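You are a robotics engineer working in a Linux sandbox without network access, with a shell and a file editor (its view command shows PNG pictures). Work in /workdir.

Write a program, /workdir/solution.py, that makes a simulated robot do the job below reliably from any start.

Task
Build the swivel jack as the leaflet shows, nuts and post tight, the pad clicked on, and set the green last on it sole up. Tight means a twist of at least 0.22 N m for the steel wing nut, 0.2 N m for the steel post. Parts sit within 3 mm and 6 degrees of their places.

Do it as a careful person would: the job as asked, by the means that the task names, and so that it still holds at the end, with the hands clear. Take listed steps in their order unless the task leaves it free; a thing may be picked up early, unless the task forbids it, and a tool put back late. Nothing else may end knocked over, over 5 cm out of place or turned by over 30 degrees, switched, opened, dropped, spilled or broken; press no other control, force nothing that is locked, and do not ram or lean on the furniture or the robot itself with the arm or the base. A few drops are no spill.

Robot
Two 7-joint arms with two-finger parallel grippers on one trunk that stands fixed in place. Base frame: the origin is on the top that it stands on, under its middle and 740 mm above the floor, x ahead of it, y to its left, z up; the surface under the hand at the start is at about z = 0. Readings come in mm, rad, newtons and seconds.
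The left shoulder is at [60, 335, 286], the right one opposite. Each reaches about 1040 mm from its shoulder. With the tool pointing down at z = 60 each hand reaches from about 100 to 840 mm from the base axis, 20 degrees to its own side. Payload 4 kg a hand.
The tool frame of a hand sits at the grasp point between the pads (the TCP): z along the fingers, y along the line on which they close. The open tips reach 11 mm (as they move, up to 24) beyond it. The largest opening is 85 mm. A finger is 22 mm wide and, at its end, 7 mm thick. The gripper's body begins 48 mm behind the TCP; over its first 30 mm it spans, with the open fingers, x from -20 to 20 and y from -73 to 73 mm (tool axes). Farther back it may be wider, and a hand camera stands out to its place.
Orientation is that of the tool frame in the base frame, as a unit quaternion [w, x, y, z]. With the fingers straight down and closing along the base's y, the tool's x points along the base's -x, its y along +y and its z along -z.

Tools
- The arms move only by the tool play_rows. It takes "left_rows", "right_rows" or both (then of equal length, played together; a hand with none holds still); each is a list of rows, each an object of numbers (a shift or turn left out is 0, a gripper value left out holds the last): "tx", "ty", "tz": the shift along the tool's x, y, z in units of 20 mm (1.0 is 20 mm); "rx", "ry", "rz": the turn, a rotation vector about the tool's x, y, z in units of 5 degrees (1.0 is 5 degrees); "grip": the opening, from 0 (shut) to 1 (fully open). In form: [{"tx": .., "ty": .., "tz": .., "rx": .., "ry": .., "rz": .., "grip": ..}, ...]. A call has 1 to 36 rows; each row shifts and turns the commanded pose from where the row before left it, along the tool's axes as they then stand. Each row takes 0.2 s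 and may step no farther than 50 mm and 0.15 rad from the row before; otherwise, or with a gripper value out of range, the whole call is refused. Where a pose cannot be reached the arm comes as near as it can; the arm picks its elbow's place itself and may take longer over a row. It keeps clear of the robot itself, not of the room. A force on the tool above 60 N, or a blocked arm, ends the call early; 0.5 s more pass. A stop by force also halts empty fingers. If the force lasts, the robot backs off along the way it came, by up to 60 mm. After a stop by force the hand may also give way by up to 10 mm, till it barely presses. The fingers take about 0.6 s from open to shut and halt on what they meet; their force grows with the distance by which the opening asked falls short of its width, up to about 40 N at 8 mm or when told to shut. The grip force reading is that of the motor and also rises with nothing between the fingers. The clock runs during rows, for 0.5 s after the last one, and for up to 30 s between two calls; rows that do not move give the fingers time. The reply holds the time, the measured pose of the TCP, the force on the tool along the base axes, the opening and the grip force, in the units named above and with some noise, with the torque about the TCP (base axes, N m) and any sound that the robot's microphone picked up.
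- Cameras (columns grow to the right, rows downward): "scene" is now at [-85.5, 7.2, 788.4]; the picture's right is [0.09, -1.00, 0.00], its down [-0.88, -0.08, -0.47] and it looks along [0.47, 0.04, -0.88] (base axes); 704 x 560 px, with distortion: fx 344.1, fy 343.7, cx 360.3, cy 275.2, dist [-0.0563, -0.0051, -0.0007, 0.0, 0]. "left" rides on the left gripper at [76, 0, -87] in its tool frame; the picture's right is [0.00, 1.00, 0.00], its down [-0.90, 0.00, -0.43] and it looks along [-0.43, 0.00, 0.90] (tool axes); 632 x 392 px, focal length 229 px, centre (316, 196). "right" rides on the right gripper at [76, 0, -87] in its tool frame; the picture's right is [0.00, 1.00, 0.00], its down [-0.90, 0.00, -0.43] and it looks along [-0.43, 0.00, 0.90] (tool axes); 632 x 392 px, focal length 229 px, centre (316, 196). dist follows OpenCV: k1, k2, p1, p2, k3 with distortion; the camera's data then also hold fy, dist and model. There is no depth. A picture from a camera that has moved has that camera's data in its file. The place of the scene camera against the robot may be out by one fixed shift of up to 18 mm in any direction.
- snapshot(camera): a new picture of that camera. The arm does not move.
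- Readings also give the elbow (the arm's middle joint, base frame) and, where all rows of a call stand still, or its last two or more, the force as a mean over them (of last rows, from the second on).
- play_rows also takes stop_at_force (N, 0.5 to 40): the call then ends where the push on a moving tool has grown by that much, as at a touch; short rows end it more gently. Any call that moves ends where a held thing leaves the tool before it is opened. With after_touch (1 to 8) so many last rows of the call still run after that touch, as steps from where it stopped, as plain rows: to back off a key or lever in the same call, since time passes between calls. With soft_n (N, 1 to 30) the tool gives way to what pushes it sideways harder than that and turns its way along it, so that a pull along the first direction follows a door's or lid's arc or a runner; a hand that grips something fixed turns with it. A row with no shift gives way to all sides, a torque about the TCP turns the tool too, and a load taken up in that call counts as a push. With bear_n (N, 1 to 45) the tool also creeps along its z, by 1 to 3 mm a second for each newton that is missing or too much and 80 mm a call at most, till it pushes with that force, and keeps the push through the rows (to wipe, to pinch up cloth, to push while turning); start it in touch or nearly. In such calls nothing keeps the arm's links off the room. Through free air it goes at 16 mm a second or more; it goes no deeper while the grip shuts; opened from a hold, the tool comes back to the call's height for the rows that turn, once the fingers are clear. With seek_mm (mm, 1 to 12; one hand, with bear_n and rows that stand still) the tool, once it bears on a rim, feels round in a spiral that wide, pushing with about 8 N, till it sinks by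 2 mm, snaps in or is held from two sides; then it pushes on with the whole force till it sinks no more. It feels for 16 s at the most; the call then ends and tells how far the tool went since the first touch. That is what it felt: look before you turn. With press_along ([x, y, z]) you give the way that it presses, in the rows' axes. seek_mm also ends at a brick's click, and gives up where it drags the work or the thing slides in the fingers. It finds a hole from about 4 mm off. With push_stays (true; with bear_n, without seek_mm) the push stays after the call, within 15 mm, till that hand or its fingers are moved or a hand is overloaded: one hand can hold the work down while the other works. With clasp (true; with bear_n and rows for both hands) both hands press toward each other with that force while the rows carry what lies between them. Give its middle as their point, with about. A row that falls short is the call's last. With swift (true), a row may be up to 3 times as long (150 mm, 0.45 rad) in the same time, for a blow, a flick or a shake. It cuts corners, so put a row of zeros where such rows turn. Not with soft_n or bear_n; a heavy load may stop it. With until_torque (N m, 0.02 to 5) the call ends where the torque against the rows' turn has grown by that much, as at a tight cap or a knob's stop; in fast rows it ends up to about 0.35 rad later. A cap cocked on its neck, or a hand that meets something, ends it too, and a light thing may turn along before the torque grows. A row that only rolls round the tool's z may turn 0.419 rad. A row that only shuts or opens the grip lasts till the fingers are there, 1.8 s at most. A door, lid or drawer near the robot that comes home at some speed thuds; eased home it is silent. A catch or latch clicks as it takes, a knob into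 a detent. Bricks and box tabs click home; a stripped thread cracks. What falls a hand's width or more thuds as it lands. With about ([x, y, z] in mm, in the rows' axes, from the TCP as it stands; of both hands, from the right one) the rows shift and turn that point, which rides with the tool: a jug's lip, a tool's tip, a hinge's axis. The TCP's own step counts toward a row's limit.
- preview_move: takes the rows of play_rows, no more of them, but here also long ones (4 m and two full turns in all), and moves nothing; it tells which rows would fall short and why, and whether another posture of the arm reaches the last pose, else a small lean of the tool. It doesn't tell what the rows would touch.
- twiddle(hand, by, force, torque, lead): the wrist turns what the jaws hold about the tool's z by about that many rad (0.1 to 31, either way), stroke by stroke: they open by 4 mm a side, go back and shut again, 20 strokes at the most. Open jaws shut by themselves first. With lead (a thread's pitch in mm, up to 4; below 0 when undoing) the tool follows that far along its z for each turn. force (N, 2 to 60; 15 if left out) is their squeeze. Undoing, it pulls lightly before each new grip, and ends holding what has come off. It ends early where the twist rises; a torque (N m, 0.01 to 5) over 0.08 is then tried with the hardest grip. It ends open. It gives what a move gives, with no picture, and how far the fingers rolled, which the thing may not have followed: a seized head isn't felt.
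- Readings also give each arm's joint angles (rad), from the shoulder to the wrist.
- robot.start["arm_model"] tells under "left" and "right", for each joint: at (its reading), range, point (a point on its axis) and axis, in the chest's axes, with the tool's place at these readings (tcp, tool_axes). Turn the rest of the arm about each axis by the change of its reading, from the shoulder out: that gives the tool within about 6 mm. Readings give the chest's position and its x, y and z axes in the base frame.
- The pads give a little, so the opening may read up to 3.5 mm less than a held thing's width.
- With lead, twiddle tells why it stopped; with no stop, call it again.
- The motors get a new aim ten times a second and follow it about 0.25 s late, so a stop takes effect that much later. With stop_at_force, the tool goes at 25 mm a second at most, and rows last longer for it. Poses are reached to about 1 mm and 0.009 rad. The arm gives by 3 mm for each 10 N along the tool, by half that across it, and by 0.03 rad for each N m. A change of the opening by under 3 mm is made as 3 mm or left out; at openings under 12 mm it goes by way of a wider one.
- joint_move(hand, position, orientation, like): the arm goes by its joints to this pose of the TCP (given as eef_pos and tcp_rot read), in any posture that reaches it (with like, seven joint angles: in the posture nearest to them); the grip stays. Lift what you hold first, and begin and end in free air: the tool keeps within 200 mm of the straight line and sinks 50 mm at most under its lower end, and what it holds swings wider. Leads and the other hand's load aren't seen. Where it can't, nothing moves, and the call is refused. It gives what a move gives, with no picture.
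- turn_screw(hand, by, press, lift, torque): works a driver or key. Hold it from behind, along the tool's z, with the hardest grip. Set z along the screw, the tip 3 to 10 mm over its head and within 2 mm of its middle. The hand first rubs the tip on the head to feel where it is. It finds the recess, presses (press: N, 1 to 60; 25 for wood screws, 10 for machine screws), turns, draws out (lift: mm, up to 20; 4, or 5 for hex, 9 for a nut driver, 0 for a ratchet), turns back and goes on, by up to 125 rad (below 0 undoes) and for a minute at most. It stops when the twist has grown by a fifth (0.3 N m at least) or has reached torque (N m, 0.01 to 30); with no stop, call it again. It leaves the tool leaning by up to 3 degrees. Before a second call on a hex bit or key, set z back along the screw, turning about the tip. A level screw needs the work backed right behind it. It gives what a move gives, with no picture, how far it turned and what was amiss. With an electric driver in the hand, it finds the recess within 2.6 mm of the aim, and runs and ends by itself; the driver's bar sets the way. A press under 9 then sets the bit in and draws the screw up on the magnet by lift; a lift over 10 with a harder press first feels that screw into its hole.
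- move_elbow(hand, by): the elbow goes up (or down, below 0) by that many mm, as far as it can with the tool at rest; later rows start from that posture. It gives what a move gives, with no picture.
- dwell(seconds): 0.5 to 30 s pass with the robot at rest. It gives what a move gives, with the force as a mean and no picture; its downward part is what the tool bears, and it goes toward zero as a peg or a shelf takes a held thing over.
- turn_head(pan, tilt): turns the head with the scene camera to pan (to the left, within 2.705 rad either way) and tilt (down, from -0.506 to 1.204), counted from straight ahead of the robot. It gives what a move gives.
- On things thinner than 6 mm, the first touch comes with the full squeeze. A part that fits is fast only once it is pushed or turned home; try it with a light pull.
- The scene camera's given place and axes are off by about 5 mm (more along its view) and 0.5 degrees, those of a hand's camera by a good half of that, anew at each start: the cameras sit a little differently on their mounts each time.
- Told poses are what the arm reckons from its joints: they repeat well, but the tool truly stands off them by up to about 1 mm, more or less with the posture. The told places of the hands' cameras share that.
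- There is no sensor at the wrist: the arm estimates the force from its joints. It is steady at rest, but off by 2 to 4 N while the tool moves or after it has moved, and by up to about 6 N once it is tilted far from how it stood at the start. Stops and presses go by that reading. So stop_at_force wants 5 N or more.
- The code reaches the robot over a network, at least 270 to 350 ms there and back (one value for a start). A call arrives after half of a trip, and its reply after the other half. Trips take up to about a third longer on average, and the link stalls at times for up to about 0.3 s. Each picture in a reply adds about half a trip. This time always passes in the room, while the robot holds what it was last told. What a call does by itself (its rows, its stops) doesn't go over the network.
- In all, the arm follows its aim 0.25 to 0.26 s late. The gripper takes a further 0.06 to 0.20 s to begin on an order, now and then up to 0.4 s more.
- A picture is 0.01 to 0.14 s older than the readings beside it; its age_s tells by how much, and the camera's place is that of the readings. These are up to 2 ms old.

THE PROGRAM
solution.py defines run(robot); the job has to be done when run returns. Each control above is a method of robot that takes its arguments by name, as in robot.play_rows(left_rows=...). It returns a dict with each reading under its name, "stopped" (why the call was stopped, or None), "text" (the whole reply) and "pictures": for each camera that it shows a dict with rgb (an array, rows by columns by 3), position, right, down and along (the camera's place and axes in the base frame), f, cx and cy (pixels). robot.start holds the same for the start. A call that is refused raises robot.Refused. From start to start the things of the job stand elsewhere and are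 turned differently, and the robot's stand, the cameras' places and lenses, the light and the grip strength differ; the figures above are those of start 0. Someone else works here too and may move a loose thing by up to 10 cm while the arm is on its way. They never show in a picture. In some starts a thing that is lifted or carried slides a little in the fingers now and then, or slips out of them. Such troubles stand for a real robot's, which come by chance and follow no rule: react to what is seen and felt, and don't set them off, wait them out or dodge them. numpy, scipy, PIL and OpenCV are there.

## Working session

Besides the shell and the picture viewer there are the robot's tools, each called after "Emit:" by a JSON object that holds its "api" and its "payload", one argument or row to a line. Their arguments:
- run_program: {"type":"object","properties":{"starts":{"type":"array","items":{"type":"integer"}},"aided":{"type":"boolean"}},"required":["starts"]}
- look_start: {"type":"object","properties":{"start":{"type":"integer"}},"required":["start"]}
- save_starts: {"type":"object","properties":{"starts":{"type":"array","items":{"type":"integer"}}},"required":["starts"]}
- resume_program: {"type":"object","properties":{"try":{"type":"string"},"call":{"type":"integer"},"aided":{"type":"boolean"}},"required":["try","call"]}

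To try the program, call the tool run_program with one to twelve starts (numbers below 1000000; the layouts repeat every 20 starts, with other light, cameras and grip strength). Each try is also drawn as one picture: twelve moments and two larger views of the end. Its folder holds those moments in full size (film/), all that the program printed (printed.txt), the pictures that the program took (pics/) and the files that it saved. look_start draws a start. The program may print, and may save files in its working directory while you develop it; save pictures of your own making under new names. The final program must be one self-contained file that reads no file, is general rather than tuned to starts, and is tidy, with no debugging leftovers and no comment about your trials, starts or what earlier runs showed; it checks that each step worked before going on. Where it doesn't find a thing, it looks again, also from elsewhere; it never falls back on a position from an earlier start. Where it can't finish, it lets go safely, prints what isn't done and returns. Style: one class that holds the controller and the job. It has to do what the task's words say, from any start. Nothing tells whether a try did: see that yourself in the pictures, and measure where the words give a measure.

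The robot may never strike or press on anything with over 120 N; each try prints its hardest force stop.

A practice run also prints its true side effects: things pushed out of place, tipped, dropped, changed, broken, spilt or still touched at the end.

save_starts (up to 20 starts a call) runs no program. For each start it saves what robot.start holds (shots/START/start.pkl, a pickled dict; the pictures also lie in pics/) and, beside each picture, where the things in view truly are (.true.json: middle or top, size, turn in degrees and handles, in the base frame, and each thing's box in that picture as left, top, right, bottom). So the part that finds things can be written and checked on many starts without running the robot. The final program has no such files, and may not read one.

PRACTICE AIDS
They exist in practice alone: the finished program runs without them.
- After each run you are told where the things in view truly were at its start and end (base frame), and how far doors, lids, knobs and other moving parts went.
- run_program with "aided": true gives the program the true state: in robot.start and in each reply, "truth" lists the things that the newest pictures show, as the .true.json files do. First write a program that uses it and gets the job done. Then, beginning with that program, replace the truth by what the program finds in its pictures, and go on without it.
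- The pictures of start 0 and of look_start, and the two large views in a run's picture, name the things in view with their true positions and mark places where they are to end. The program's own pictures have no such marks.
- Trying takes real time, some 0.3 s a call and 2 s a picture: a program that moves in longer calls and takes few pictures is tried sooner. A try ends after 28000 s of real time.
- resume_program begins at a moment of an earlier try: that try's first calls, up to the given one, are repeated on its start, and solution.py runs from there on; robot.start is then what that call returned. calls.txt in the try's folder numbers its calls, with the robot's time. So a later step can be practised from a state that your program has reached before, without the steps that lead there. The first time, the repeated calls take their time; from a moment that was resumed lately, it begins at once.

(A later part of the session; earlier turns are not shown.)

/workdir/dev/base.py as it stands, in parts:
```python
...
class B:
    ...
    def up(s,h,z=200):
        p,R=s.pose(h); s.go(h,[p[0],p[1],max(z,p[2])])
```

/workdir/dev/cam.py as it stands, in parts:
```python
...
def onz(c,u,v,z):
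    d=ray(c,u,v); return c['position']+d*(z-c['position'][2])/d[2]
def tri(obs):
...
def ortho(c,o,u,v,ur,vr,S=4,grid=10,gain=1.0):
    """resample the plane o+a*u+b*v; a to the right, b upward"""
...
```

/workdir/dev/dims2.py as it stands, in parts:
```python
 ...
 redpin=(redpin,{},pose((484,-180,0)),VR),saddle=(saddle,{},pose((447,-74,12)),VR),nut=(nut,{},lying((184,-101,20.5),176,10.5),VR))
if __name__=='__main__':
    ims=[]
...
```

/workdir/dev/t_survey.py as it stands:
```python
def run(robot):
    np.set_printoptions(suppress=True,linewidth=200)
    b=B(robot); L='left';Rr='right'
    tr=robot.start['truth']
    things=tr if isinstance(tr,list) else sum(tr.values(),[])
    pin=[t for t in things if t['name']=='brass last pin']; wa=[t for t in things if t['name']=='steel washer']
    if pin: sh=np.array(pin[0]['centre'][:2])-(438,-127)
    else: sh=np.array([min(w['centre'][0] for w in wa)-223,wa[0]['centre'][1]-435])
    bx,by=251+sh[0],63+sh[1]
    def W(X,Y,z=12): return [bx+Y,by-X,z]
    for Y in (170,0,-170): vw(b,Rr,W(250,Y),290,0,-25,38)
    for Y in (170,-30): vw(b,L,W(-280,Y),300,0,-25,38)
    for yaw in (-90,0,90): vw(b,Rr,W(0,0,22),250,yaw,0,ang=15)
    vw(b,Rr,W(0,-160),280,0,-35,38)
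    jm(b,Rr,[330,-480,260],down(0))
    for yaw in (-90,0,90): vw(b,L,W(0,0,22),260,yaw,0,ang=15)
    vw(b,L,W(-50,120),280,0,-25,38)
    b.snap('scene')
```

View /workdir/view/a.png

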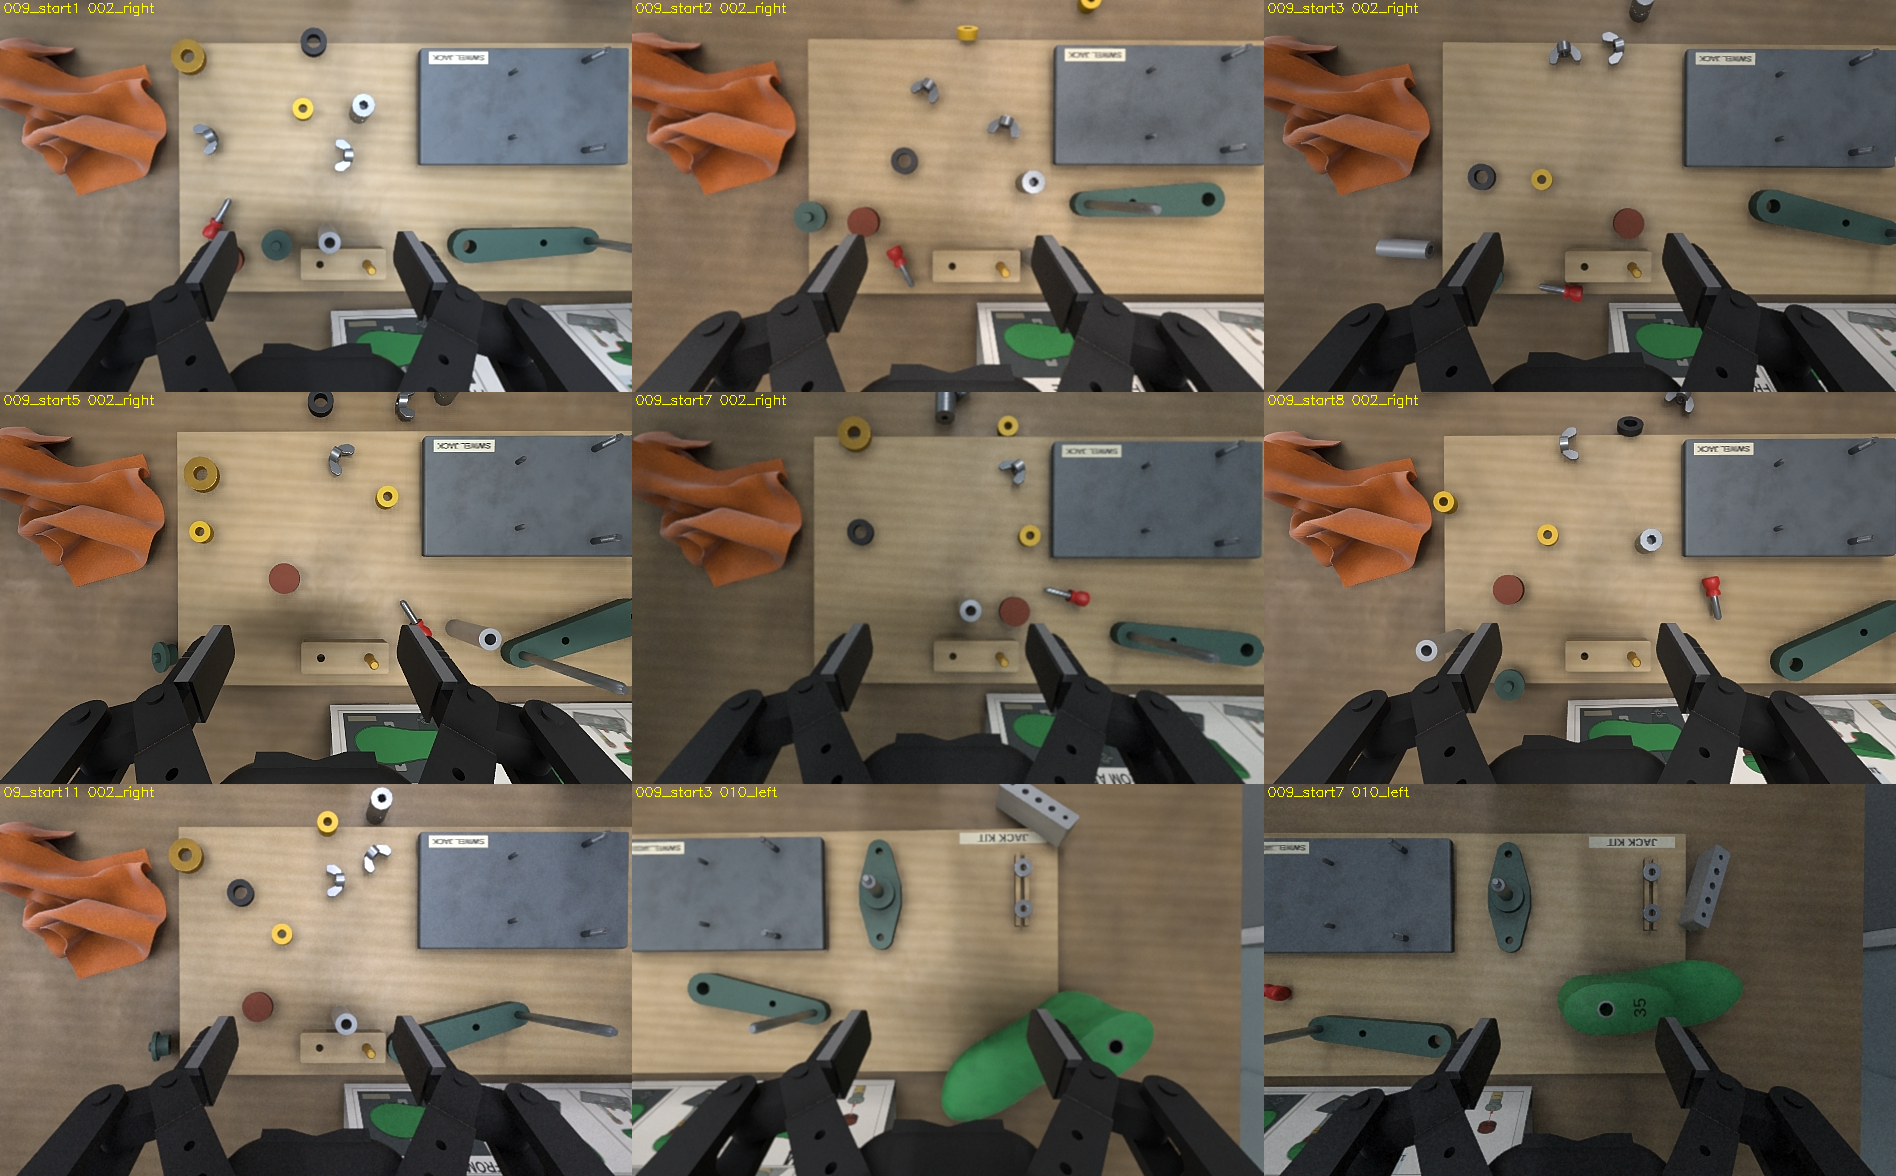

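```bash
mkdir -p /workdir/src; cd /workdir; cat > src/a_geo.py <<'EOF'
"""Builds the swivel jack of the leaflet and sets the green last on it, sole up.

Every part has a small solid model. The hand cameras find the parts by colour and measure them by
fitting the models' edges; grips are chosen by checking reach and clearance at both ends of a carry.
Lengths are in mm, angles in degrees, and poses are 4x4 matrices in the robot's base frame.
"""
from itertools import product
from types import SimpleNamespace as Record

import cv2
import numpy as np
from scipy.spatial import ConvexHull
from scipy.spatial.transform import Rotation

UP = np.array([0.0, 0.0, 1.0])
HANDS = ("left", "right")


# ---------------------------------------------------------------- poses

def unit(v):
    return v / np.maximum(np.linalg.norm(v, axis=-1, keepdims=True), 1e-9)


def pose(at=(0, 0, 0), turn=(0, 0, 0)):
    """A pose from a place and a rotation vector or a rotation matrix."""
    out = np.eye(4)
    out[:3, 3] = at
    out[:3, :3] = turn if np.ndim(turn) == 2 else cv2.Rodrigues(np.radians(np.array(turn, float)))[0]
    return out


def spin(angle):
    return pose(turn=(0, 0, angle))


def inverse(T):
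    return pose(-T[:3, :3].T @ T[:3, 3], T[:3, :3].T)


def apply(T, points):
    return np.asarray(points, float) @ T[:3, :3].T + T[:3, 3]


def shifted(T, by):
    return pose(T[:3, 3] + by, T[:3, :3])


def twisted(T, shift, turn, centre):
    """T turned about a point and then shifted."""
    return pose(centre + shift, turn) @ shifted(T, -centre)


def turn_between(A, B):
    """The rotation vector, in A's axes, that leads from A to B."""
    return np.degrees(Rotation.from_matrix(A[:3, :3].T @ B[:3, :3]).as_rotvec())


def gap(A, B):
    return np.linalg.norm(A[:3, 3] - B[:3, 3]), np.linalg.norm(turn_between(A, B))


def tip_over(a, b):
    """The shortest rotation vector that takes direction a to direction b."""
    axis = np.cross(a, b)
    return unit(axis) * np.degrees(np.arctan2(np.linalg.norm(axis), np.dot(a, b)))


def tilt_of(T):
    return np.degrees(np.arccos(np.clip(T[2, 2], -1, 1)))


def heading(v):
    return np.degrees(np.arctan2(v[1], v[0]))


def pointing_down(yaw, lean=0.0):
    """The tool upright, then leaned about the line on which the fingers close."""
    return spin(yaw) @ pose(turn=(0, 180 - lean, 0))


# ---------------------------------------------------------------- solid models

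def disc(r, x=0.0, y=0.0, sides=24):
    a = np.arange(sides) * 2 * np.pi / sides
    r = r / np.cos(np.pi / sides) ** 0.7
    return np.c_[x + r * np.cos(a), y + r * np.sin(a)]


def prism(outlines, low, high):
    outline = np.vstack(outlines)
    return np.vstack([np.c_[outline, np.full(len(outline), z)] for z in (low, high)])


def turned(*profile, x=0.0, y=0.0, sides=24):
    return np.vstack([np.c_[disc(r, x, y, sides), np.full(sides, z)] for r, z in profile])


def box(xs, ys, zs):
    return np.array(list(product(xs, ys, zs)), float)


def slab(length, width, height, corner):
    return prism([disc(corner, i * (length / 2 - corner), j * (width / 2 - corner), 12)
                  for i in (-1, 1) for j in (-1, 1)], 0, height)


def solid(colour, points):
    hull = ConvexHull(points)
    return Record(colour=colour, hull=hull, corners=hull.points[hull.vertices],
                  planes=np.unique(hull.equations.round(4), axis=0))


def distance_to(piece, points):
    """How far the points lie outside a convex piece at the least; below zero inside it."""
    return (points @ piece.planes[:, :3].T + piece.planes[:, 3]).max(-1)


def edge_samples(a, b, first, second, sharp, step):
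    count = max(1, round(np.linalg.norm(b - a) / step))
    return [[*(a + (b - a) * (t + 0.5) / count), *(b - a) / count, *first, *second, sharp] for t in range(count)]


def model(pieces, holes=(), marks=(), step=2.0):
    """A shape of convex pieces (colour, points), holes (x, y, radius, low, high) and printed outlines."""
    solids, rows = [solid(*piece) for piece in pieces], []
    for piece in solids:
        hull, mine = piece.hull, []
        for i, around in enumerate(hull.neighbors):
            for k, j in enumerate(around):
                first, second = hull.equations[[i, j], :3]
                if i < j and first @ second < 0.9999:
                    ends = hull.points[np.delete(hull.simplices[i], k)]
                    mine += edge_samples(*ends, first, second, first @ second < 0.6, step)
        mine = np.array(mine)
        for other in solids:
            if other is not piece:
                mine = mine[distance_to(other, mine[:, :3]) > 0.05]
        rows += list(mine)
    lines = [(disc(r, x, y, 16), z, side) for x, y, r, low, high in holes
             for z, side in ((low, -UP), (high, UP)) if z is not None]
    for outline, z, side in lines + [(outline, z, UP) for outline, z in marks]:
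        outline = np.c_[outline, np.full(len(outline), z)]
        for a, b in zip(outline, np.roll(outline, 1, 0)):
            rows += edge_samples(a, b, side, side, True, step)
    rows, corners = np.array(rows, float), np.vstack([piece.corners for piece in solids])
    middle = (corners.min(0) + corners.max(0)) / 2
    return Record(solids=solids, holes=holes, points=rows[:, :3], tangents=rows[:, 3:6], first=rows[:, 6:9],
                  second=rows[:, 9:12], sharp=rows[:, 12] > 0, corners=corners, middle=middle,
                  radius=np.linalg.norm(corners - middle, axis=1).max())


EOF
cat > src/c_vis.py <<'EOF'
# ---------------------------------------------------------------- measuring in pictures

def project(view, points):
    local = (points - view.T[:3, 3]) @ view.T[:3, :3]
    depth = np.maximum(local[..., 2:], 1.0)
    return local[..., :2] / depth * view.f + view.centre, depth[..., 0]


def on_level(view, pixels, z):
    """Where the pixels' rays meet a level plane."""
    pixels = np.asarray(pixels, float)
    rays = np.concatenate([(pixels - view.centre) / view.f, np.ones_like(pixels[..., :1])], -1) @ view.T[:3, :3].T
    return view.T[:3, 3] + rays * (z - view.T[2, 3]) / np.minimum(rays[..., 2:], -1e-3)


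def in_picture(view, points):
    pixel, depth = project(view, points)
    height, width = view.free.shape
    inside = (depth > 20) & (pixel > 3).all(-1) & (pixel < (width - 4, height - 4)).all(-1)
    pixel = np.where(inside[..., None], pixel, 0).round().astype(int)
    return inside & view.free[pixel[..., 1], pixel[..., 0]]


def hidden_by(shape, eye, points):
    hidden = np.zeros(len(points), bool)
    for piece in shape.solids:
        near = points @ piece.planes[:, :3].T + piece.planes[:, 3] + 0.15
        fall = near - (piece.planes[:, :3] @ eye + piece.planes[:, 3] + 0.15)
        t = near / np.where(np.abs(fall) < 1e-9, 1e-9, fall)
        hidden |= np.where(fall > 0, t, 0.0).max(1) < np.where(fall > 0, 1.0, t).min(1)
    return hidden


def unhidden(view, points, others):
    """Which of the points the camera sees past the fingers and the other (shape, pose) pairs."""
    seen, eye = in_picture(view, points), view.T[:3, 3]
    for shape, T in others:
        centre, rays = apply(T, shape.middle) - eye, points - eye
        nearest = rays * np.clip(rays @ centre / (rays * rays).sum(1), 0, 1)[:, None]
        doubt = seen & (np.linalg.norm(nearest - centre, axis=1) < shape.radius)
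        if doubt.any():
            back = inverse(T)
            seen[doubt] = ~hidden_by(shape, apply(back, eye), apply(back, points[doubt]))
    return seen


def visible_edges(shape, T, view, others=()):
    toward = apply(inverse(T), view.T[:3, 3]) - shape.points
    a, b = (toward * shape.first).sum(1) > 0, (toward * shape.second).sum(1) > 0
    index = np.flatnonzero((a != b) | (shape.sharp & a))
    return index[unhidden(view, apply(T, shape.points[index]), [(shape, T), *others])]


def match_edges(shape, T, view, index, reach):
    """For each edge sample, the nearest step in the picture across that edge."""
    points = apply(T, shape.points[index])
    pixel, depth = project(view, points)
    along = project(view, points + shape.tangents[index] @ T[:3, :3].T)[0] - pixel
    normal = unit(along)[:, ::-1] * (1, -1)
    offsets = np.arange(-reach - 1, reach + 1.01, 0.5)
    at = (pixel[:, None] + offsets[:, None] * normal[:, None]).astype(np.float32)
    profile = cv2.remap(view.tones, at[..., 0], at[..., 1], cv2.INTER_LINEAR, borderMode=cv2.BORDER_REPLICATE)
    slope = np.linalg.norm(profile[:, 2:] - profile[:, :-2], axis=2)
    left, mid, right = slope[:, :-2], slope[:, 1:-1], slope[:, 2:]
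    strength = mid / (mid + 0.03) * ((mid >= left) & (mid >= right))
    best = np.arange(len(index)), (strength * np.exp(-0.5 * (offsets[2:-2] / (0.6 * reach)) ** 2)).argmax(1)
    left, mid, right = left[best], mid[best], right[best]
    miss = offsets[2:-2][best[1]] + 0.25 * np.clip((right - left) / np.maximum(2 * mid - left - right, 1e-6), -1, 1)
    sight = (pixel - view.centre) / view.f
    pull = np.c_[normal, -(normal * sight).sum(1)] * (view.f / depth)[:, None] @ view.T[:3, :3].T
    return Record(points=points, pull=pull, miss=miss, strength=strength[best] ** 2,
                  length=np.minimum(np.linalg.norm(along, axis=1), 4.0))


def slopes(match, centre):
    """How the matched edges move in the picture with a shift and with a turn about the centre."""
    return np.c_[match.pull, np.radians(np.cross(match.points - centre, match.pull))]


def robust_step(J, matches, reach, prior, moved):
    miss = np.concatenate([m.miss for m in matches])
    trust = np.concatenate([m.strength * m.length for m in matches]) * 0.3
    step = np.zeros(len(moved))
    for _ in range(4):
        weighted = J.T * (trust / (1 + ((miss - J @ step) / (0.25 * reach)) ** 2))
        step = np.linalg.solve(weighted @ J + prior, weighted @ miss - prior @ moved)
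    return step


def fit(shape, T, views, slack, reaches=(6, 4, 3, 2, 2), others=(), axes=np.eye(3)):
    """The pose near T whose edges match the views; slack bounds its shifts and turns along the axes."""
    frame = np.kron(np.eye(2), axes)
    prior, moved = frame @ np.diag(1 / np.square(slack)) @ frame.T, np.zeros(6)
    for reach in reaches:
        centre = apply(T, shape.middle)
        matches = [match_edges(shape, T, view, index, reach) for view in views
                   for index in [visible_edges(shape, T, view, others)] if len(index)]
        if not matches:
            break
        step = robust_step(np.vstack([slopes(m, centre) for m in matches]), matches, reach, prior, moved)
        moved += step
        T = twisted(T, step[:3], step[3:], centre)
    return T


def edge_support(shape, T, views, others=()):
    """The share of the shape's visible edges that the views show, from 0 to 1."""
    got = total = 0.0
    for view in views:
        index = visible_edges(shape, T, view, others)
        if len(index):
            m = match_edges(shape, T, view, index, 2)
            got += (m.length * m.strength * np.exp(-0.5 * (m.miss / 0.7) ** 2)).sum()
            total += m.length.sum()
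    return got / (total + 5)


def calibrate(shape, T, views):
    """How the camera truly sits on its mount, and the pose of a level thing seen in all the views."""
    mount, moved = np.eye(4), np.zeros(12)
    prior = np.diag(1 / np.square([4, 4, 4, 0.4, 0.4, 0.4, 30, 30, 0.02, 0.01, 0.01, 10]))
    for reach in (10, 8, 6, 4, 3, 2, 2, 2):
        blocks, matches = [], []
        for view in views:
            view.T = view.told @ mount
            index = visible_edges(shape, T, view)
            if len(index) > 20:
                matches.append(match_edges(shape, T, view, index, reach))
                own = -slopes(matches[-1], view.T[:3, 3]) @ np.kron(np.eye(2), view.T[:3, :3])
                blocks.append(np.c_[own, slopes(matches[-1], T[:3, 3])])
        step = robust_step(np.vstack(blocks), matches, reach, prior, moved)
        moved += step
        mount, T = mount @ pose(step[:3], step[3:6]), twisted(T, step[6:9], step[9:], T[:3, 3])
    for view in views:
        view.T = view.told @ mount
    return mount, T


EOF
cat > dev/dw.py <<'EOF'
import sys,glob,json,pickle,time;sys.path.append('/workdir/dev')
import os; os.chdir('/workdir')
for _f in sorted(glob.glob('/workdir/src/[a-f]_*.py')): exec(compile(open(_f).read(),_f,'exec'))
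import cam
np.set_printoptions(suppress=True,precision=2,linewidth=200)
def mkview(p):
    c=cam.load(p); R=np.column_stack([c['right'],c['down'],c['along']]); R=Rotation.from_matrix(R).as_matrix()
    v=Record(name=p,rgb=c['rgb'],T=pose(c['position'],R),f=c['f'],centre=np.array([c['cx']-.5,c['cy']-.5])); v.told=v.T.copy()
    v.tones=cv2.GaussianBlur(np.sqrt(c['rgb'].astype('f4')/255),(0,0),.6)
    free=np.ones(c['rgb'].shape[:2],np.uint8)
    cv2.fillPoly(free,[np.array([[0,392],[0,380],[85,302],[150,285],[212,225],[250,225],[250,270],[228,310],[228,345],[405,345],[405,310],[385,270],[385,225],[430,225],[490,285],[550,300],[632,370],[632,392]])],0)
    v.free=free>0
    return v
def views(run,cam_): return [mkview(f[:-4]) for f in sorted(glob.glob(f'runs/{run}/pics/*_{cam_}.png'))]
def asc(v): return dict(position=v.T[:3,3],right=v.T[:3,0],down=v.T[:3,1],along=v.T[:3,2],f=v.f,cx=v.centre[0]+.5,cy=v.centre[1]+.5,rgb=v.rgb)
def overlay(v,items,size=300,others=(),pad=1.25,text=None):
    shape,T=items[0]; px,_=project(v,apply(T,shape.corners)); c=(px.min(0)+px.max(0))/2; S=size/(min(700,np.ptp(px,axis=0).max()*pad)+6)
    M=np.array([[S,0,size/2-S*c[0]],[0,S,size/2-S*c[1]]]); im=cv2.warpAffine(v.rgb[:,:,::-1],M,(size,size),flags=cv2.INTER_CUBIC)
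    for shape,T in items:
        for p in project(v,apply(T,shape.points[visible_edges(shape,T,v,others)]))[0]:
            q=(p*S+M[:,2]); cv2.circle(im,tuple((q*16).astype(int)),12,(255,0,255),-1,cv2.LINE_AA,4)
    cv2.putText(im,text or getattr(v,'name','').split('/')[-1],(2,10),0,.35,(0,255,255),1)
    return im
def sheet(ims,cols,out='view/a.png'):
    h=max(i.shape[0] for i in ims); w=max(i.shape[1] for i in ims); M=np.zeros((-(-len(ims)//cols)*h,cols*w,3),'u1')
    for k,i in enumerate(ims): M[k//cols*h:k//cols*h+i.shape[0],k%cols*w:k%cols*w+i.shape[1]]=i
    cv2.imwrite(out,M)
def rv(T): return np.r_[T[:3,3],np.degrees(Rotation.from_matrix(T[:3,:3]).as_rotvec())]
def truth(n):
    T={}
    for f in glob.glob(f'shots/{n%20}/pics/*.true.json'):
        for x in json.load(open(f))['things']: T[(x['name'],tuple(x['centre']))]=x
    return list(T.values())
def truebed(n):
    p=[t for t in truth(n) if t['name']=='brass last pin'][0]['centre']; return pose((p[0]-186.9,p[1]+189.9,12),(0,0,-90))
def near(V,P,n,dmax=300):
    out=[(np.linalg.norm(v.T[:3,3]-P),i) for i,v in enumerate(V) if unhidden(v,P+box((-12,12),(-12,12),(0,)),()).all()]
    return [V[i] for d,i in sorted(out)[:n] if d<dmax]
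EOF
cat > dev/col.py <<'EOF'
exec(open('/workdir/dev/dw.py').read())
BED=model([('steel',slab(250,140,10,2))]+[('steel',turned((4,10),(4,35),(3.2,36),x=-70,y=s*53)) for s in(-1,1)]+[('steel',turned((3,10),(3,21),(2,22),x=18,y=s*38)) for s in(-1,1)],marks=[([(45,-65),(116,-65),(116,-50.5),(45,-50.5)],10)],step=3)
def load(run,n,show=True):
    out={}
    for h in('left','right'):
        V=views(f'{run}_start{n}',h)[1:]
        m,T=calibrate(BED,truebed(n),V); out[h]=V; out['bed']=T
        if show: print(n,h,rv(m),round(edge_support(BED,T,V),2),rv(T))
    return out,truth(n)
if __name__=='__main__':
    S={}
    for n in (1,2,3,4,5,7,8,11):
        o,tr=load('009',n)
        pts={'board':[apply(o['bed'],(X,Y,0)) for X in(-135,135,0) for Y in (-40,0,76) if X or Y>70],'bed':[apply(o['bed'],(X,0,10)) for X in(-100,-30,80)],'table':[apply(o['bed'],(X,-200,-12)) for X in(-150,150)],'cloth':[apply(o['bed'],(520,0,10))]}
        for t in tr:
            if t['tilt']>5: continue
            off={'brass bearing ring':14,'black collar':12,'yellow spacer':9,'toe saddle':12,'steel post':9,'rubber toe pad':5,'steel washer':7.5,'long toe sleeve':8,'index block':8,'brass last pin':.1}.get(t['name'])
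            if off: pts.setdefault(t['name'],[]).extend([np.array([t['centre'][0]+s*off*np.cos(np.radians(t['yaw'])),t['centre'][1]+s*off*np.sin(np.radians(t['yaw'])),t['foot_top_z'][1]-6*(t['name']=='toe saddle')]) for s in(-1,1)])
            if t['name']=='green last': pts['last']=[np.array(t['centre'])]
        for h in('left','right'):
            C={}
            for k,P in pts.items():
                c=[]
                for v in o[h]:
                    px,d=project(v,np.array(P)); u=px.round().astype(int)
                    for (x,y),dd in zip(u,d):
                        if 0<x<631 and 0<y<391 and v.free[y,x] and 50<dd<400: c.append(v.rgb[y,x]+6.)
                if c: c=np.log(c); C[k]=np.median(np.c_[c[:,0]-c[:,1],c[:,2]-c[:,1],c[:,1]],0)
            for k in C: S.setdefault(k,[]).append(C[k]-(C['board'] if k!='board' else 0))
    for k,a in S.items(): a=np.array(a); print('%-20s'%k,len(a),np.median(a,0),a.min(0),a.max(0))
EOF
python3 dev/col.py
```

```text
1 left [-1.5   2.14  4.09 -0.05  0.06 -0.21] 0.53 [251.4  213.22  12.     0.     0.   -89.99]
1 right [-2.07  0.16 -3.43  0.25  0.14  0.07] 0.46 [251.07 213.87  12.    -0.    -0.   -90.05]
2 left [-2.04 -3.24  1.59 -0.11  0.22 -0.07] 0.5 [301.24 112.22  12.    -0.     0.   -89.95]
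2 right [-2.19 -0.32  3.37  0.07 -0.17 -0.04] 0.38 [300.89 112.47  12.    -0.    -0.   -90.03]
3 left [-0.88  3.2  -2.58 -0.2  -0.28  0.16] 0.42 [300.19 113.25  12.    -0.     0.   -89.9 ]
3 right [-3.7   0.74 -0.01  0.38  0.02 -0.16] 0.49 [301.92 113.32  12.    -0.     0.   -90.07]
4 left [-2.62  0.62 -5.07  0.24  0.33  0.35] 0.53 [251.58 162.98  12.     0.     0.   -89.9 ]
4 right [-1.95  0.81  1.06  0.16 -0.22 -0.12] 0.37 [251.96 163.02  12.    -0.    -0.   -90.03]
5 left [-3.25 -0.08  6.01  0.08 -0.1  -0.06] 0.56 [251.15 162.69  12.     0.     0.   -89.98]
5 right [-0.76  0.74  2.97  0.25 -0.22  0.02] 0.55 [250.48 163.59  12.    -0.     0.   -89.94]
7 left [-1.42 -0.92 -3.16 -0.16  0.52  0.19] 0.49 [300.63 113.36  12.     0.     0.   -89.92]
7 right [-0.51  0.2  -5.35  0.27 -0.54  0.01] 0.38 [300.53 113.85  12.    -0.    -0.   -89.98]
8 left [-0.47  2.16  1.15 -0.16  0.19  0.27] 0.43 [250.82 112.2   12.    -0.    -0.   -89.94]
8 right [-0.63  1.51 -3.21  0.49 -0.3   0.05] 0.53 [251.08 112.55  12.    -0.    -0.   -90.05]
11 left [-1.6  -2.98 -4.49  0.02  0.   -0.01] 0.55 [251.23 212.73  12.     0.     0.   -89.87]
11 right [-1.82  0.01 -3.54  0.17  0.12  0.14] 0.48 [251.38 212.79  12.    -0.    -0.   -90.  ]
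board                16 [ 0.11 -0.21  4.99] [ 0.05 -0.25  4.64] [ 0.16 -0.14  5.11]
bed                  16 [-0.18  0.27 -0.23] [-0.19  0.25 -0.29] [-0.17  0.28 -0.15]
table                16 [ 0.01  0.04 -0.39] [-0.07 -0.03 -0.81] [ 0.04  0.12 -0.19]
steel washer         8 [-0.16  0.27 -0.27] [-0.18  0.26 -0.45] [-0.15  0.28 -0.1 ]
index block          9 [-0.15  0.25 -0.  ] [-0.18  0.22 -0.34] [-0.14  0.27  0.14]
black collar         14 [-0.12  0.24 -0.76] [-0.13  0.17 -1.27] [-0.07  0.29 -0.61]
long toe sleeve      9 [-0.14  0.25  0.2 ] [-0.15  0.23  0.07] [-0.13  0.27  0.26]
yellow spacer        16 [ 0.07 -0.75  0.23] [ 0.   -1.08  0.18] [ 0.09 -0.6   0.38]
toe saddle           12 [-0.39  0.15 -0.42] [-0.43  0.12 -0.54] [-0.34  0.17 -0.33]
last                 13 [-0.86 -0.24 -0.1 ] [-0.93 -0.33 -0.48] [-0.8  -0.19  0.06]
cloth                8 [ 0.5  -0.54 -0.62] [ 0.49 -0.56 -0.7 ] [ 0.52 -0.45 -0.51]
brass bearing ring   10 [ 0.11 -0.55 -0.15] [ 0.09 -0.56 -0.28] [ 0.13 -0.47  0.15]
brass last pin       8 [ 0.09 -0.53  0.15] [ 0.06 -0.58  0.03] [ 0.1  -0.47  0.21]
steel post           8 [-0.16  0.26 -0.15] [-0.19  0.25 -0.49] [-0.14  0.28  0.29]
```

```bash
cd /workdir; cat > src/b_kit.py <<'EOF'
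# ---------------------------------------------------------------- the kit

WOOD, GREY, TEAL, GREEN, GOLD, BROWN, RED = range(7)
UPRIGHT, LYING, UPSIDE_DOWN = (0, 0, 0), (0, 90, 0), (0, 180, 0)
SPINDLE, STUD, INDEX, ROD = -70, 53, 18, 70


def kind(shape, grips=(), rests=(UPRIGHT,), period=0, reversible=False):
    """A sort of part. A grip is (x, low, high, width, yaw): an upright line that the pads can hold.

    The part looks the same again after `period` degrees about its z; 0 means that it is round,
    and it is then gripped from any side. A reversible part is the same either way up.
    """
    shape.grips, shape.rests, shape.period, shape.reversible = grips, rests, period, reversible
    shape.colour = shape.solids[0].colour
    return shape


def tube(colour, outer, inner, height, rests=(UPRIGHT,)):
    shape = model([(colour, turned((outer, 0), (outer, height)))], [(0, 0, inner, 0, height)])
    return kind(shape, [(0, 0, height, 2 * outer, 0)], rests, reversible=True)


def last_shape():
    stations = [(-111.5, 4, 3, 45), (-108, 13, 8, 60), (-103.5, 18.5, 3, 88), (-100, 21.5, 3, 109),
                (-96, 24, 9, 109), (-88, 26.5, 14.5, 109), (-76, 28, 19, 109), (-56, 28, 21, 109),
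                (-40, 28.3, 20, 109), (-24, 29.5, 15.5, 109), (-14, 31, 9.5, 109), (-8.5, 31.5, 3, 109),
                (0, 32.5, 10, 73), (16, 35, 12, 56), (32, 37.5, 15, 48), (48, 39, 16, 41), (64, 37, 16, 36),
                (80, 32, 14, 32), (96, 22.5, 10, 28), (105, 14, 6, 24), (111.5, 3, 2, 16)]

    def section(x, wide, top, height):
        side = [(wide - 1.5, 0), (wide, min(10, height / 3)), (0.72 * wide + 0.28 * top, 0.6 * height), (top, height)]
        return [(x, sign * y, z) for y, z in side for sign in (-1, 1)]

    pieces = [(GREEN, np.vstack([section(*s) for s in stations[a:b + 1]]))
              for a, b in ((0, 11), (11, 12), (12, 13), (13, 20))]
    return model(pieces, [(LAST_HOLE, 0, 5.5, None, 109)], step=3)


LAST_HOLE = -65.5
WING = [(7, 2), (15.5, 8), (19, 15), (18.5, 19.5), (15, 21), (12, 19.5), (7.5, 10)]
BED = kind(model(
    [(GREY, slab(250, 140, 10, 2))]
    + [(GREY, turned((4, 10), (4, 35), (3.2, 36), x=SPINDLE, y=y)) for y in (-STUD, STUD)]
    + [(GREY, turned((3, 10), (3, 21), (2, 22), x=INDEX, y=y)) for y in (-38, 38)],
    marks=[([(45, -65), (116, -65), (116, -50.5), (45, -50.5)], 10)], step=3), period=360)
KINDS = {
    "last": kind(last_shape(), [(-48, 74, 109, 43, 0)], period=360),
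    "swivel arm": kind(model(
        [(TEAL, prism([disc(20), disc(15, 140)], 0, 14)), (GREY, turned((5, 14), (5, 100), (3.5, 102), x=140))],
        [(0, 0, 8.4, 0, 14), (88, 0, 4.2, 0, 14)]), [(64, 0, 14, 35.5, 0)], period=360),
    "spindle foot": kind(model(
        [(TEAL, prism([disc(15, 0, -STUD), box((-26, 26), (-11, 11), (0,))[:, :2], disc(15, 0, STUD)], 0, 10)),
         (TEAL, turned((20, 10), (20, 18))), (GREY, turned((8, 18), (8, 46.5), (6.5, 48))),
         (GREY, turned((4, 48), (4, 56), (3.2, 57)))],
        [(0, y, 4.5, 0, 10) for y in (-STUD, STUD)]), [(0, 0, 10, 52, 90)], period=180),
    "saddle": kind(model(
        [(TEAL, turned((12.5, 0), (12.5, 12))), (TEAL, turned((18, 12), (18, 16))),
         (TEAL, turned((5.75, 16), (5.75, 22)))], [(0, 0, 5.5, 0, None)]), [(0, 11, 17, 36, 0)]),
    "pad": kind(model([(BROWN, turned((18, 0), (18, 12)))], [(0, 0, 5.5, 0, None)]), [(0, 0, 12, 36, 0)]),
    "index pin": kind(model(
        [(RED, turned((6.75, 38), (9, 44), (9, 50), (7, 52))), (RED, turned((8, 30), (8, 33), (6.75, 38))),
         (GREY, turned((3, 0), (4, 1.5), (4, 30)))]), [(0, 42, 52, 18, 0)], (LYING, UPRIGHT)),
    "bearing ring": tube(GOLD, 20, 8.4, 8),
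    "spacer": tube(GOLD, 12.5, 5.5, 10),
    "brass pin": kind(model([(GOLD, turned((4.2, 0), (5, 1), (5, 41), (4.2, 42)))]), [(0, 22, 42, 10, 0)],
                      (UPRIGHT, LYING), reversible=True),
    "index block": kind(model(
        [(GREY, slab(24, 100, 26, 3))],
        [(0, y, 3.2 if abs(y) > 20 else 4.25, 0, 26) for y in (-38, -19, 0, 19, 38)]),
        [(0, 2, 26, 24, 90)], period=180, reversible=True),
    "collar": tube(GREY, 16, 8.5, 8),
    "sleeve": tube(GREY, 11, 5.5, 58, (UPRIGHT, LYING)),
    "post": kind(model([(GREY, turned((12.7, 0), (12.7, 28)))], [(0, 0, 5.25, None, 28), (0, 0, 3.8, 0, None)]),
                 [(0, 6, 28, 25, 0)], (UPRIGHT, LYING)),
    "wing nut": kind(model(
        [(GREY, turned((8.5, 0), (7.5, 10)))]
        + [(GREY, [(sign * x, y, z) for x, z in WING for y in (-1.75, 1.75)]) for sign in (-1, 1)],
        [(0, 0, 3.8, 0, 10)], step=1.5), [(0, 13, 21, 38, 90)], ((90, 0, 0), UPRIGHT), period=180),
    "washer": tube(GREY, 11, 4.3, 4),
}
PAIRS = ("spacer", "wing nut", "washer")

# What surrounds the bed, in the bed's own frame. Parts can rest on the first three.
BOARD = model([(WOOD, box((-417, 417), (-85, 228), (-12, 0)))], step=8)
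RACK = model([(WOOD, box((-380, -364), (-48, 48), (0, 8)))], step=8)
HOLDER = model([(WOOD, box((170, 260), (171, 203), (0, 22)))], step=8)
LEAFLET = model([(GREY, [(x, y + back, z) for x in (-215, 218) for y, z in ((236, -12), (381, 240))
                         for back in (0, 60)])], step=50)
FLANNEL = model([(BROWN, box((432, 700), (-100, 110), (-12, 28)))], step=50)
TRUNK = model([(GREY, turned((52, 0), (52, 130))), (GREY, box((-60, 78), (-32, 32), (70, 130))),
               (GREY, turned((40, 130), (40, 800)))]
              + [(GREY, turned((52, 0), (52, 340), x=60, y=y)) for y in (-335, 335)], step=50)


EOF
cat > src/d_find.py <<'EOF'
# ---------------------------------------------------------------- finding things by colour

def chroma(rgb):
    tones = np.log(cv2.GaussianBlur(rgb.astype(np.float32), (0, 0), 0.7) + 6)
    return tones[..., ::2] - tones[..., 1:2]


def wood_tint(view):
    """The colour cast of the bench top, which fills most of a view from above."""
    rows, columns = np.nonzero(view.free[::4, ::4])
    spots = on_level(view, 4 * np.c_[columns, rows], 0)
    bench = (np.abs(spots[:, :2] - (300, 100)) < (220, 500)).all(1)
    tints = view.chroma[::4, ::4][rows[bench], columns[bench]]
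    warmth = tints[:, 0] - tints[:, 1]
    return np.median(tints[warmth > np.percentile(warmth, 40)], axis=0)


def colours_of(view):
    red, blue = np.moveaxis(view.chroma - view.wood, -1, 0)
    return np.select([(red < -0.4) & (red + blue < -0.6), red < -0.27, (blue < -0.27) & (red < 0.3),
                      (red > 0.9) & (blue > -0.3), (red > 0.25) & (blue > -0.15), blue - 0.6 * red > 0.21],
                     [GREEN, TEAL, GOLD, RED, BROWN, GREY], WOOD).astype(np.uint8)


def paint(canvas, shape, T, view, corner=(0, 0), value=None):
    """Draws the shape's pieces from the back to the front, each in its colour or all in one value."""
    drawn = [(*project(view, apply(T, piece.corners)), piece.colour) for piece in shape.solids]
    for pixels, depth, colour in sorted(drawn, key=lambda piece: -piece[1].mean()):
        if depth.max() > 1:
            outline = cv2.convexHull((np.clip(pixels - corner, -2e4, 2e4) * 16).astype(np.int32))
            cv2.fillConvexPoly(canvas, outline, int(colour if value is None else value), shift=4)


def colour_match(shape, T, view, evidence, reach=0):
    """How well the shape's outline fits the evidence of its colour, and the best shift in pixels."""
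    pixels = project(view, apply(T, shape.corners))[0]
    corner, size = np.floor(pixels.min(0)) - 5, np.ceil(np.ptp(pixels, axis=0)).astype(int) + 11
    if size.max() > 600:
        return 0.0, np.zeros(2)
    drawn = np.zeros(size[::-1], np.uint8)
    paint(drawn, shape, T, view, corner)
    inside, covered = drawn == shape.colour, (drawn > 0).astype(np.uint8)
    around = cv2.dilate(covered, np.ones((7, 7), np.uint8)) > covered
    stencil = (inside / max(inside.sum(), 1) - around / max(around.sum(), 1)).astype(np.float32)
    window = cv2.warpAffine(evidence, np.c_[np.eye(2), reach - corner], tuple(size + 2 * reach),
                            flags=cv2.INTER_NEAREST, borderValue=0.3)
    _, best, _, at = cv2.minMaxLoc(cv2.matchTemplate(window, stencil, cv2.TM_CCORR))
    return best, np.array(at, float) - reach


def evidence_of(view, colour, others):
    """1 where the view shows the colour, 0 where not, and a little where other things are in the way."""
    covered = (~view.free).astype(np.uint8)
    for shape, T in others:
        paint(covered, shape, T, view, value=1)
    covered = cv2.dilate(covered, np.ones((3, 3), np.uint8)) > 0
    return np.where(covered, 0.3, view.colours == colour).astype(np.float32)


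def blobs(view, evidence):
    """Patches of the colour, as their pixel and their area in mm2 on the bench."""
    mask = cv2.morphologyEx((evidence > 0.5).astype(np.uint8), cv2.MORPH_OPEN, np.ones((2, 2), np.uint8))
    _, _, stats, centres = cv2.connectedComponentsWithStats(cv2.dilate(mask, np.ones((3, 3), np.uint8)))
    depth = project(view, on_level(view, centres[1:], 20))[1]
    return zip(centres[1:], stats[1:, cv2.CC_STAT_AREA] * (depth / view.f) ** 2)


EOF
cat > dev/t1.py <<'EOF'
exec(open('/workdir/dev/dw.py').read())
PAL=np.array([[90,120,150],[230,230,230],[140,140,0],[0,200,0],[0,220,255],[30,60,130],[0,0,255]],'u1')
def load(run,n):
    out={}
    for h in('left','right'):
        V=views(f'{run}_start{n}',h)[1:]
        m,T=calibrate(BED,truebed(n),V); out[h]=V; out['bed']=T
        for v in V: v.chroma=chroma(v.rgb)
        W=[wood_tint(v) for v in V]
        for v in V: v.wood=np.median(W,0); v.colours=colours_of(v)
        out[h+'w']=np.array(W)
    return out
if __name__=='__main__':
    ims=[]
    for n,h,k in((1,'right',0),(7,'right',0),(5,'right',1),(3,'right',1),(7,'left',0),(8,'right',4)):
        o=load('009',n); v=o[h][k]; print(o[h+'w'].T)
        im=PAL[v.colours]; im[~v.free]//=2; ims.append(im)
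        ov=v.rgb[:,:,::-1].copy()
        for s,T in[(BOARD,o['bed']),(RACK,o['bed']),(HOLDER,o['bed']),(LEAFLET,o['bed']),(FLANNEL,o['bed']),(TRUNK,np.eye(4))]:
            for p in s.solids:
                c=np.zeros(ov.shape[:2],'u1'); paint(c,Record(solids=[p]),T,v,value=1); ov[c!=cv2.erode(c,np.ones((3,3)))]=(255,0,255)
        ims.append(ov)
    sheet(ims[0:6:2]+ims[1:6:2]+ims[6::2]+ims[7::2],3)
EOF
rm -f view/a.png; python3 dev/t1.py
```

```text
[[ 0.1   0.1   0.09  0.08  0.09  0.08  0.09]
 [-0.17 -0.16 -0.14 -0.15 -0.16 -0.15 -0.12]]
[[ 0.11  0.11  0.11  0.1   0.1   0.1   0.12]
 [-0.23 -0.22 -0.22 -0.21 -0.24 -0.2  -0.23]]
[[ 0.14  0.15  0.14  0.13  0.13  0.13  0.13]
 [-0.24 -0.23 -0.21 -0.21 -0.23 -0.22 -0.2 ]]
[[ 0.13  0.14  0.14  0.12  0.13  0.12  0.14]
 [-0.21 -0.21 -0.21 -0.2  -0.22 -0.21 -0.2 ]]
[[ 0.09  0.1   0.09  0.1   0.09  0.1 ]
 [-0.19 -0.19 -0.19 -0.22 -0.19 -0.22]]
[[ 0.14  0.15  0.15  0.13  0.14  0.14  0.14]
 [-0.23 -0.22 -0.22 -0.22 -0.24 -0.22 -0.2 ]]
```

View /workdir/view/a.png

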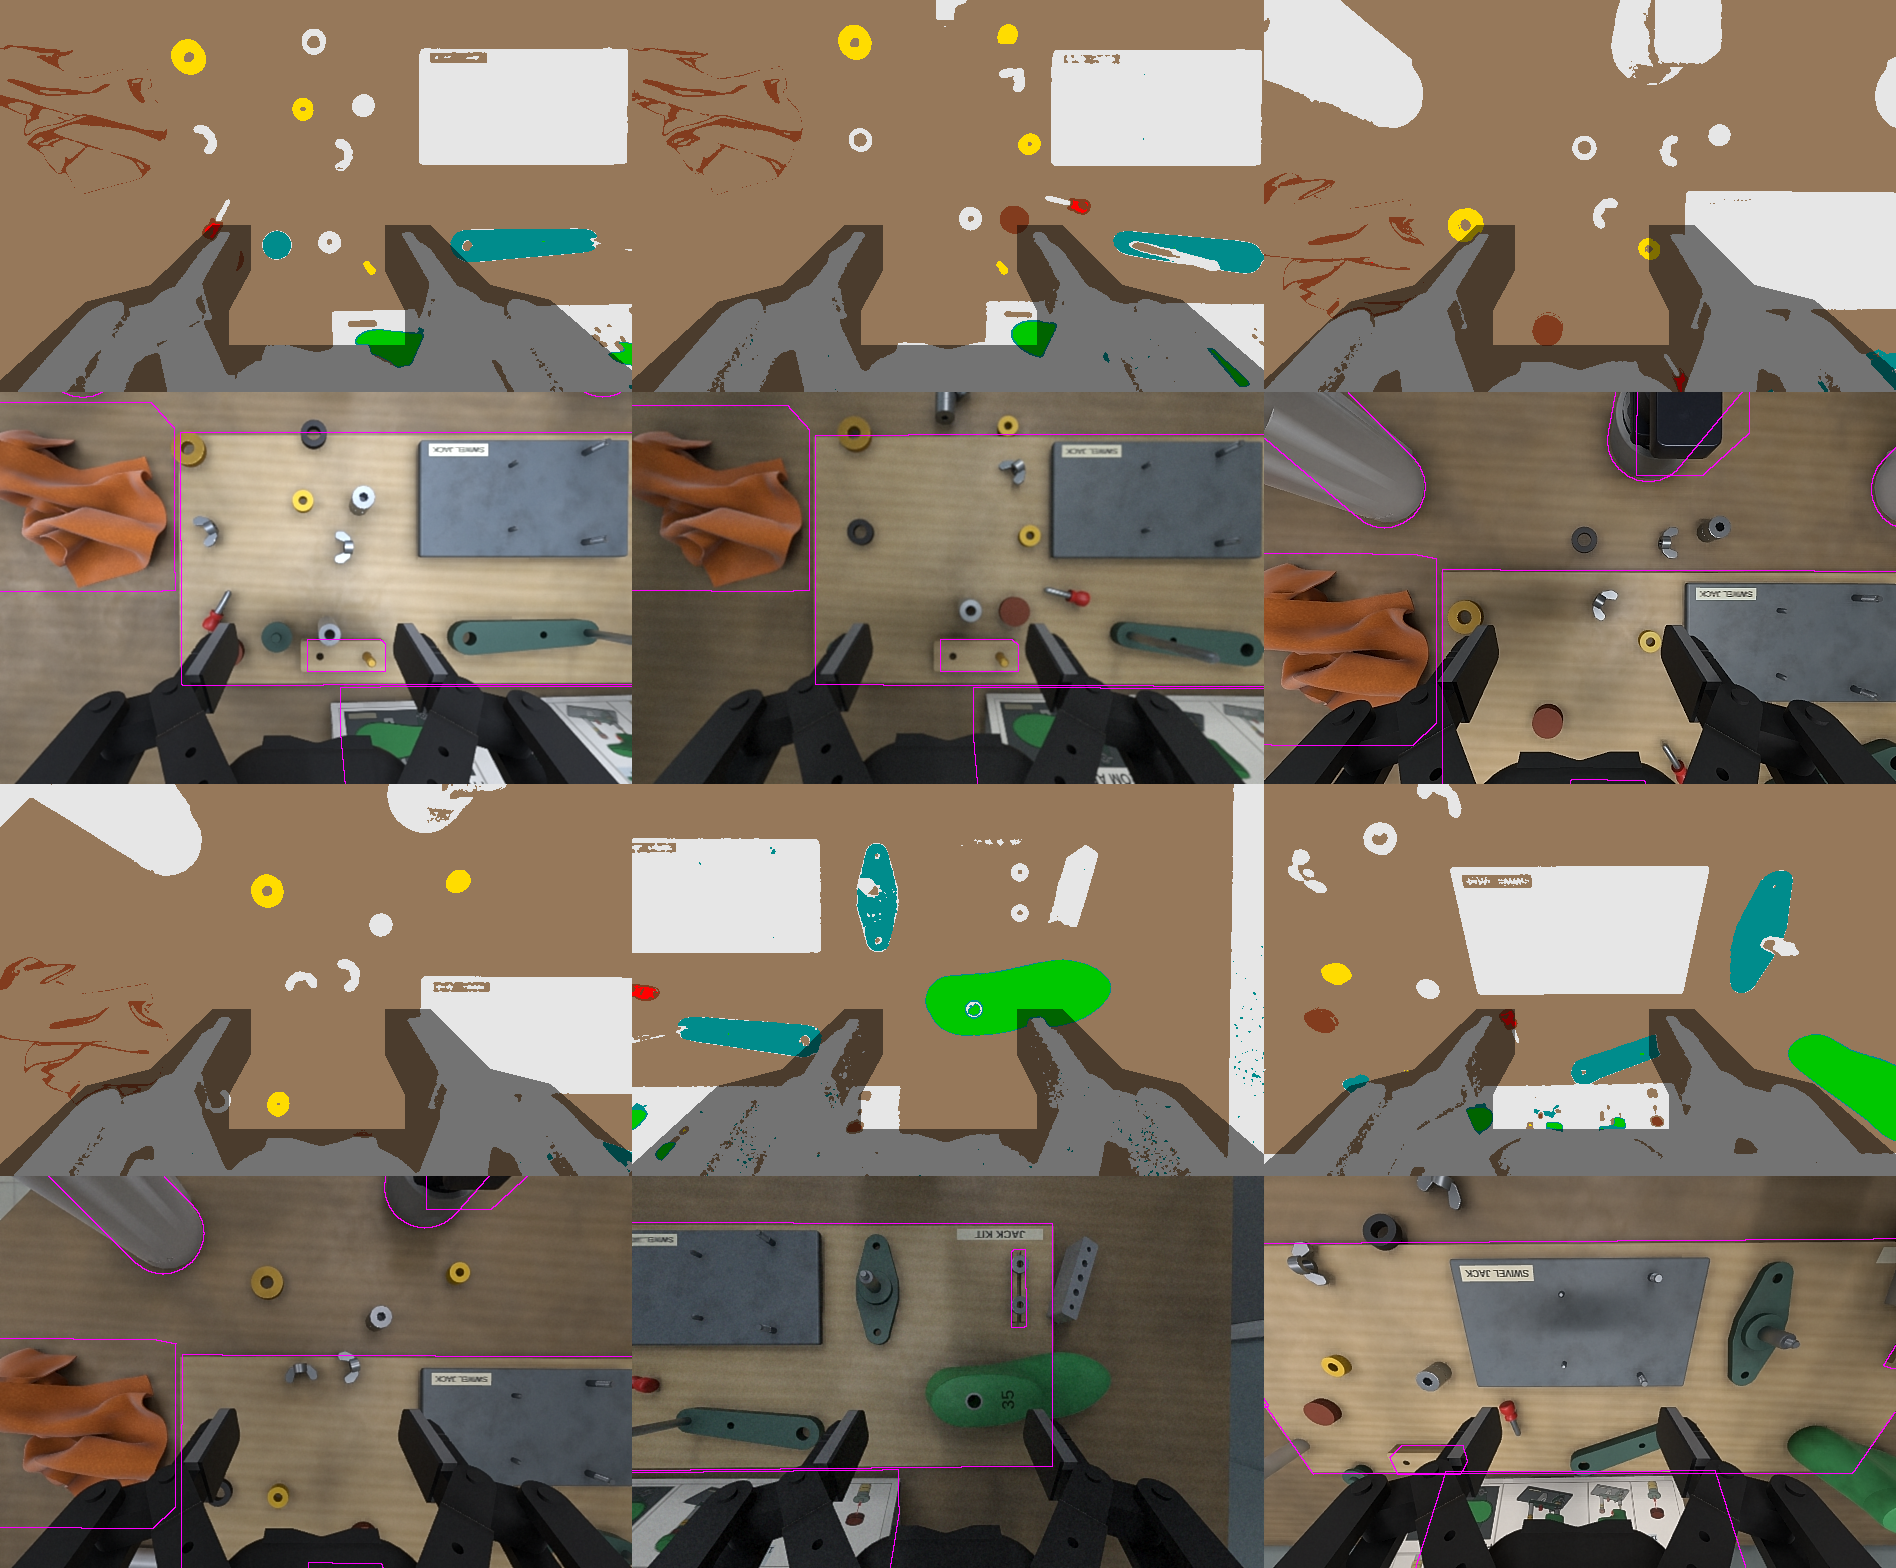

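```bash
cd /workdir; cat > dev/t2.py <<'EOF'
__name__='x'
exec(open('/workdir/dev/t1.py').read())
D=[load('009',n) for n in (1,4,5,8)]
def val(f,p):
    s=f(**p); return np.mean([edge_support(s,o['bed'],o['left']+o['right'],[(BED,o['bed'])]) for o in D])
def tune(f,p,steps=(3,1,.5)):
    best=val(f,p)
    for st in steps:
        for k in p:
            c=[(val(f,{**p,k:p[k]+d*st}),p[k]+d*st) for d in(-2,-1,1,2)]
            if max(c)[0]>best: best,p[k]=max(c)
    print(best,p)
tune(lambda a,b,c,d: model([(0,box((a,b),(c,d),(-.2,0)))],step=8),dict(a=-420,b=420,c=-83,d=228),(1,.5))
tune(lambda a,b,c,d,h,x: model([(0,box((a,b),(c,d),(h-.2,h)))],[(x,187,5,None,h)]),dict(a=167,b=267,c=171,d=205,h=22,x=243),(2,1,1))
tune(lambda a,b,c,d: model([(0,box((a,b),(c,d),(7.8,8)))]),dict(a=-380,b=-364,c=-48,d=48),(1,1))
o=D[1]; B=o['bed']
ims=[cam.ortho(asc(v),apply(B,(0,0,22)),B[:3,0],B[:3,1],(140,290),(150,240),3) for v in (o['right'][0],D[2]['right'][0],o['right'][3])]
sheet(ims,3)
EOF
rm -f view/a.png; python3 dev/t2.py
```

```text
0.43784652092154996 {'a': -419, 'b': 419, 'c': -82.5, 'd': 226}
0.31493277213871423 {'a': 169, 'b': 267, 'c': 167, 'd': 203, 'h': 22, 'x': 245}
0.3218060460122856 {'a': -380, 'b': -364, 'c': -47, 'd': 44}
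```

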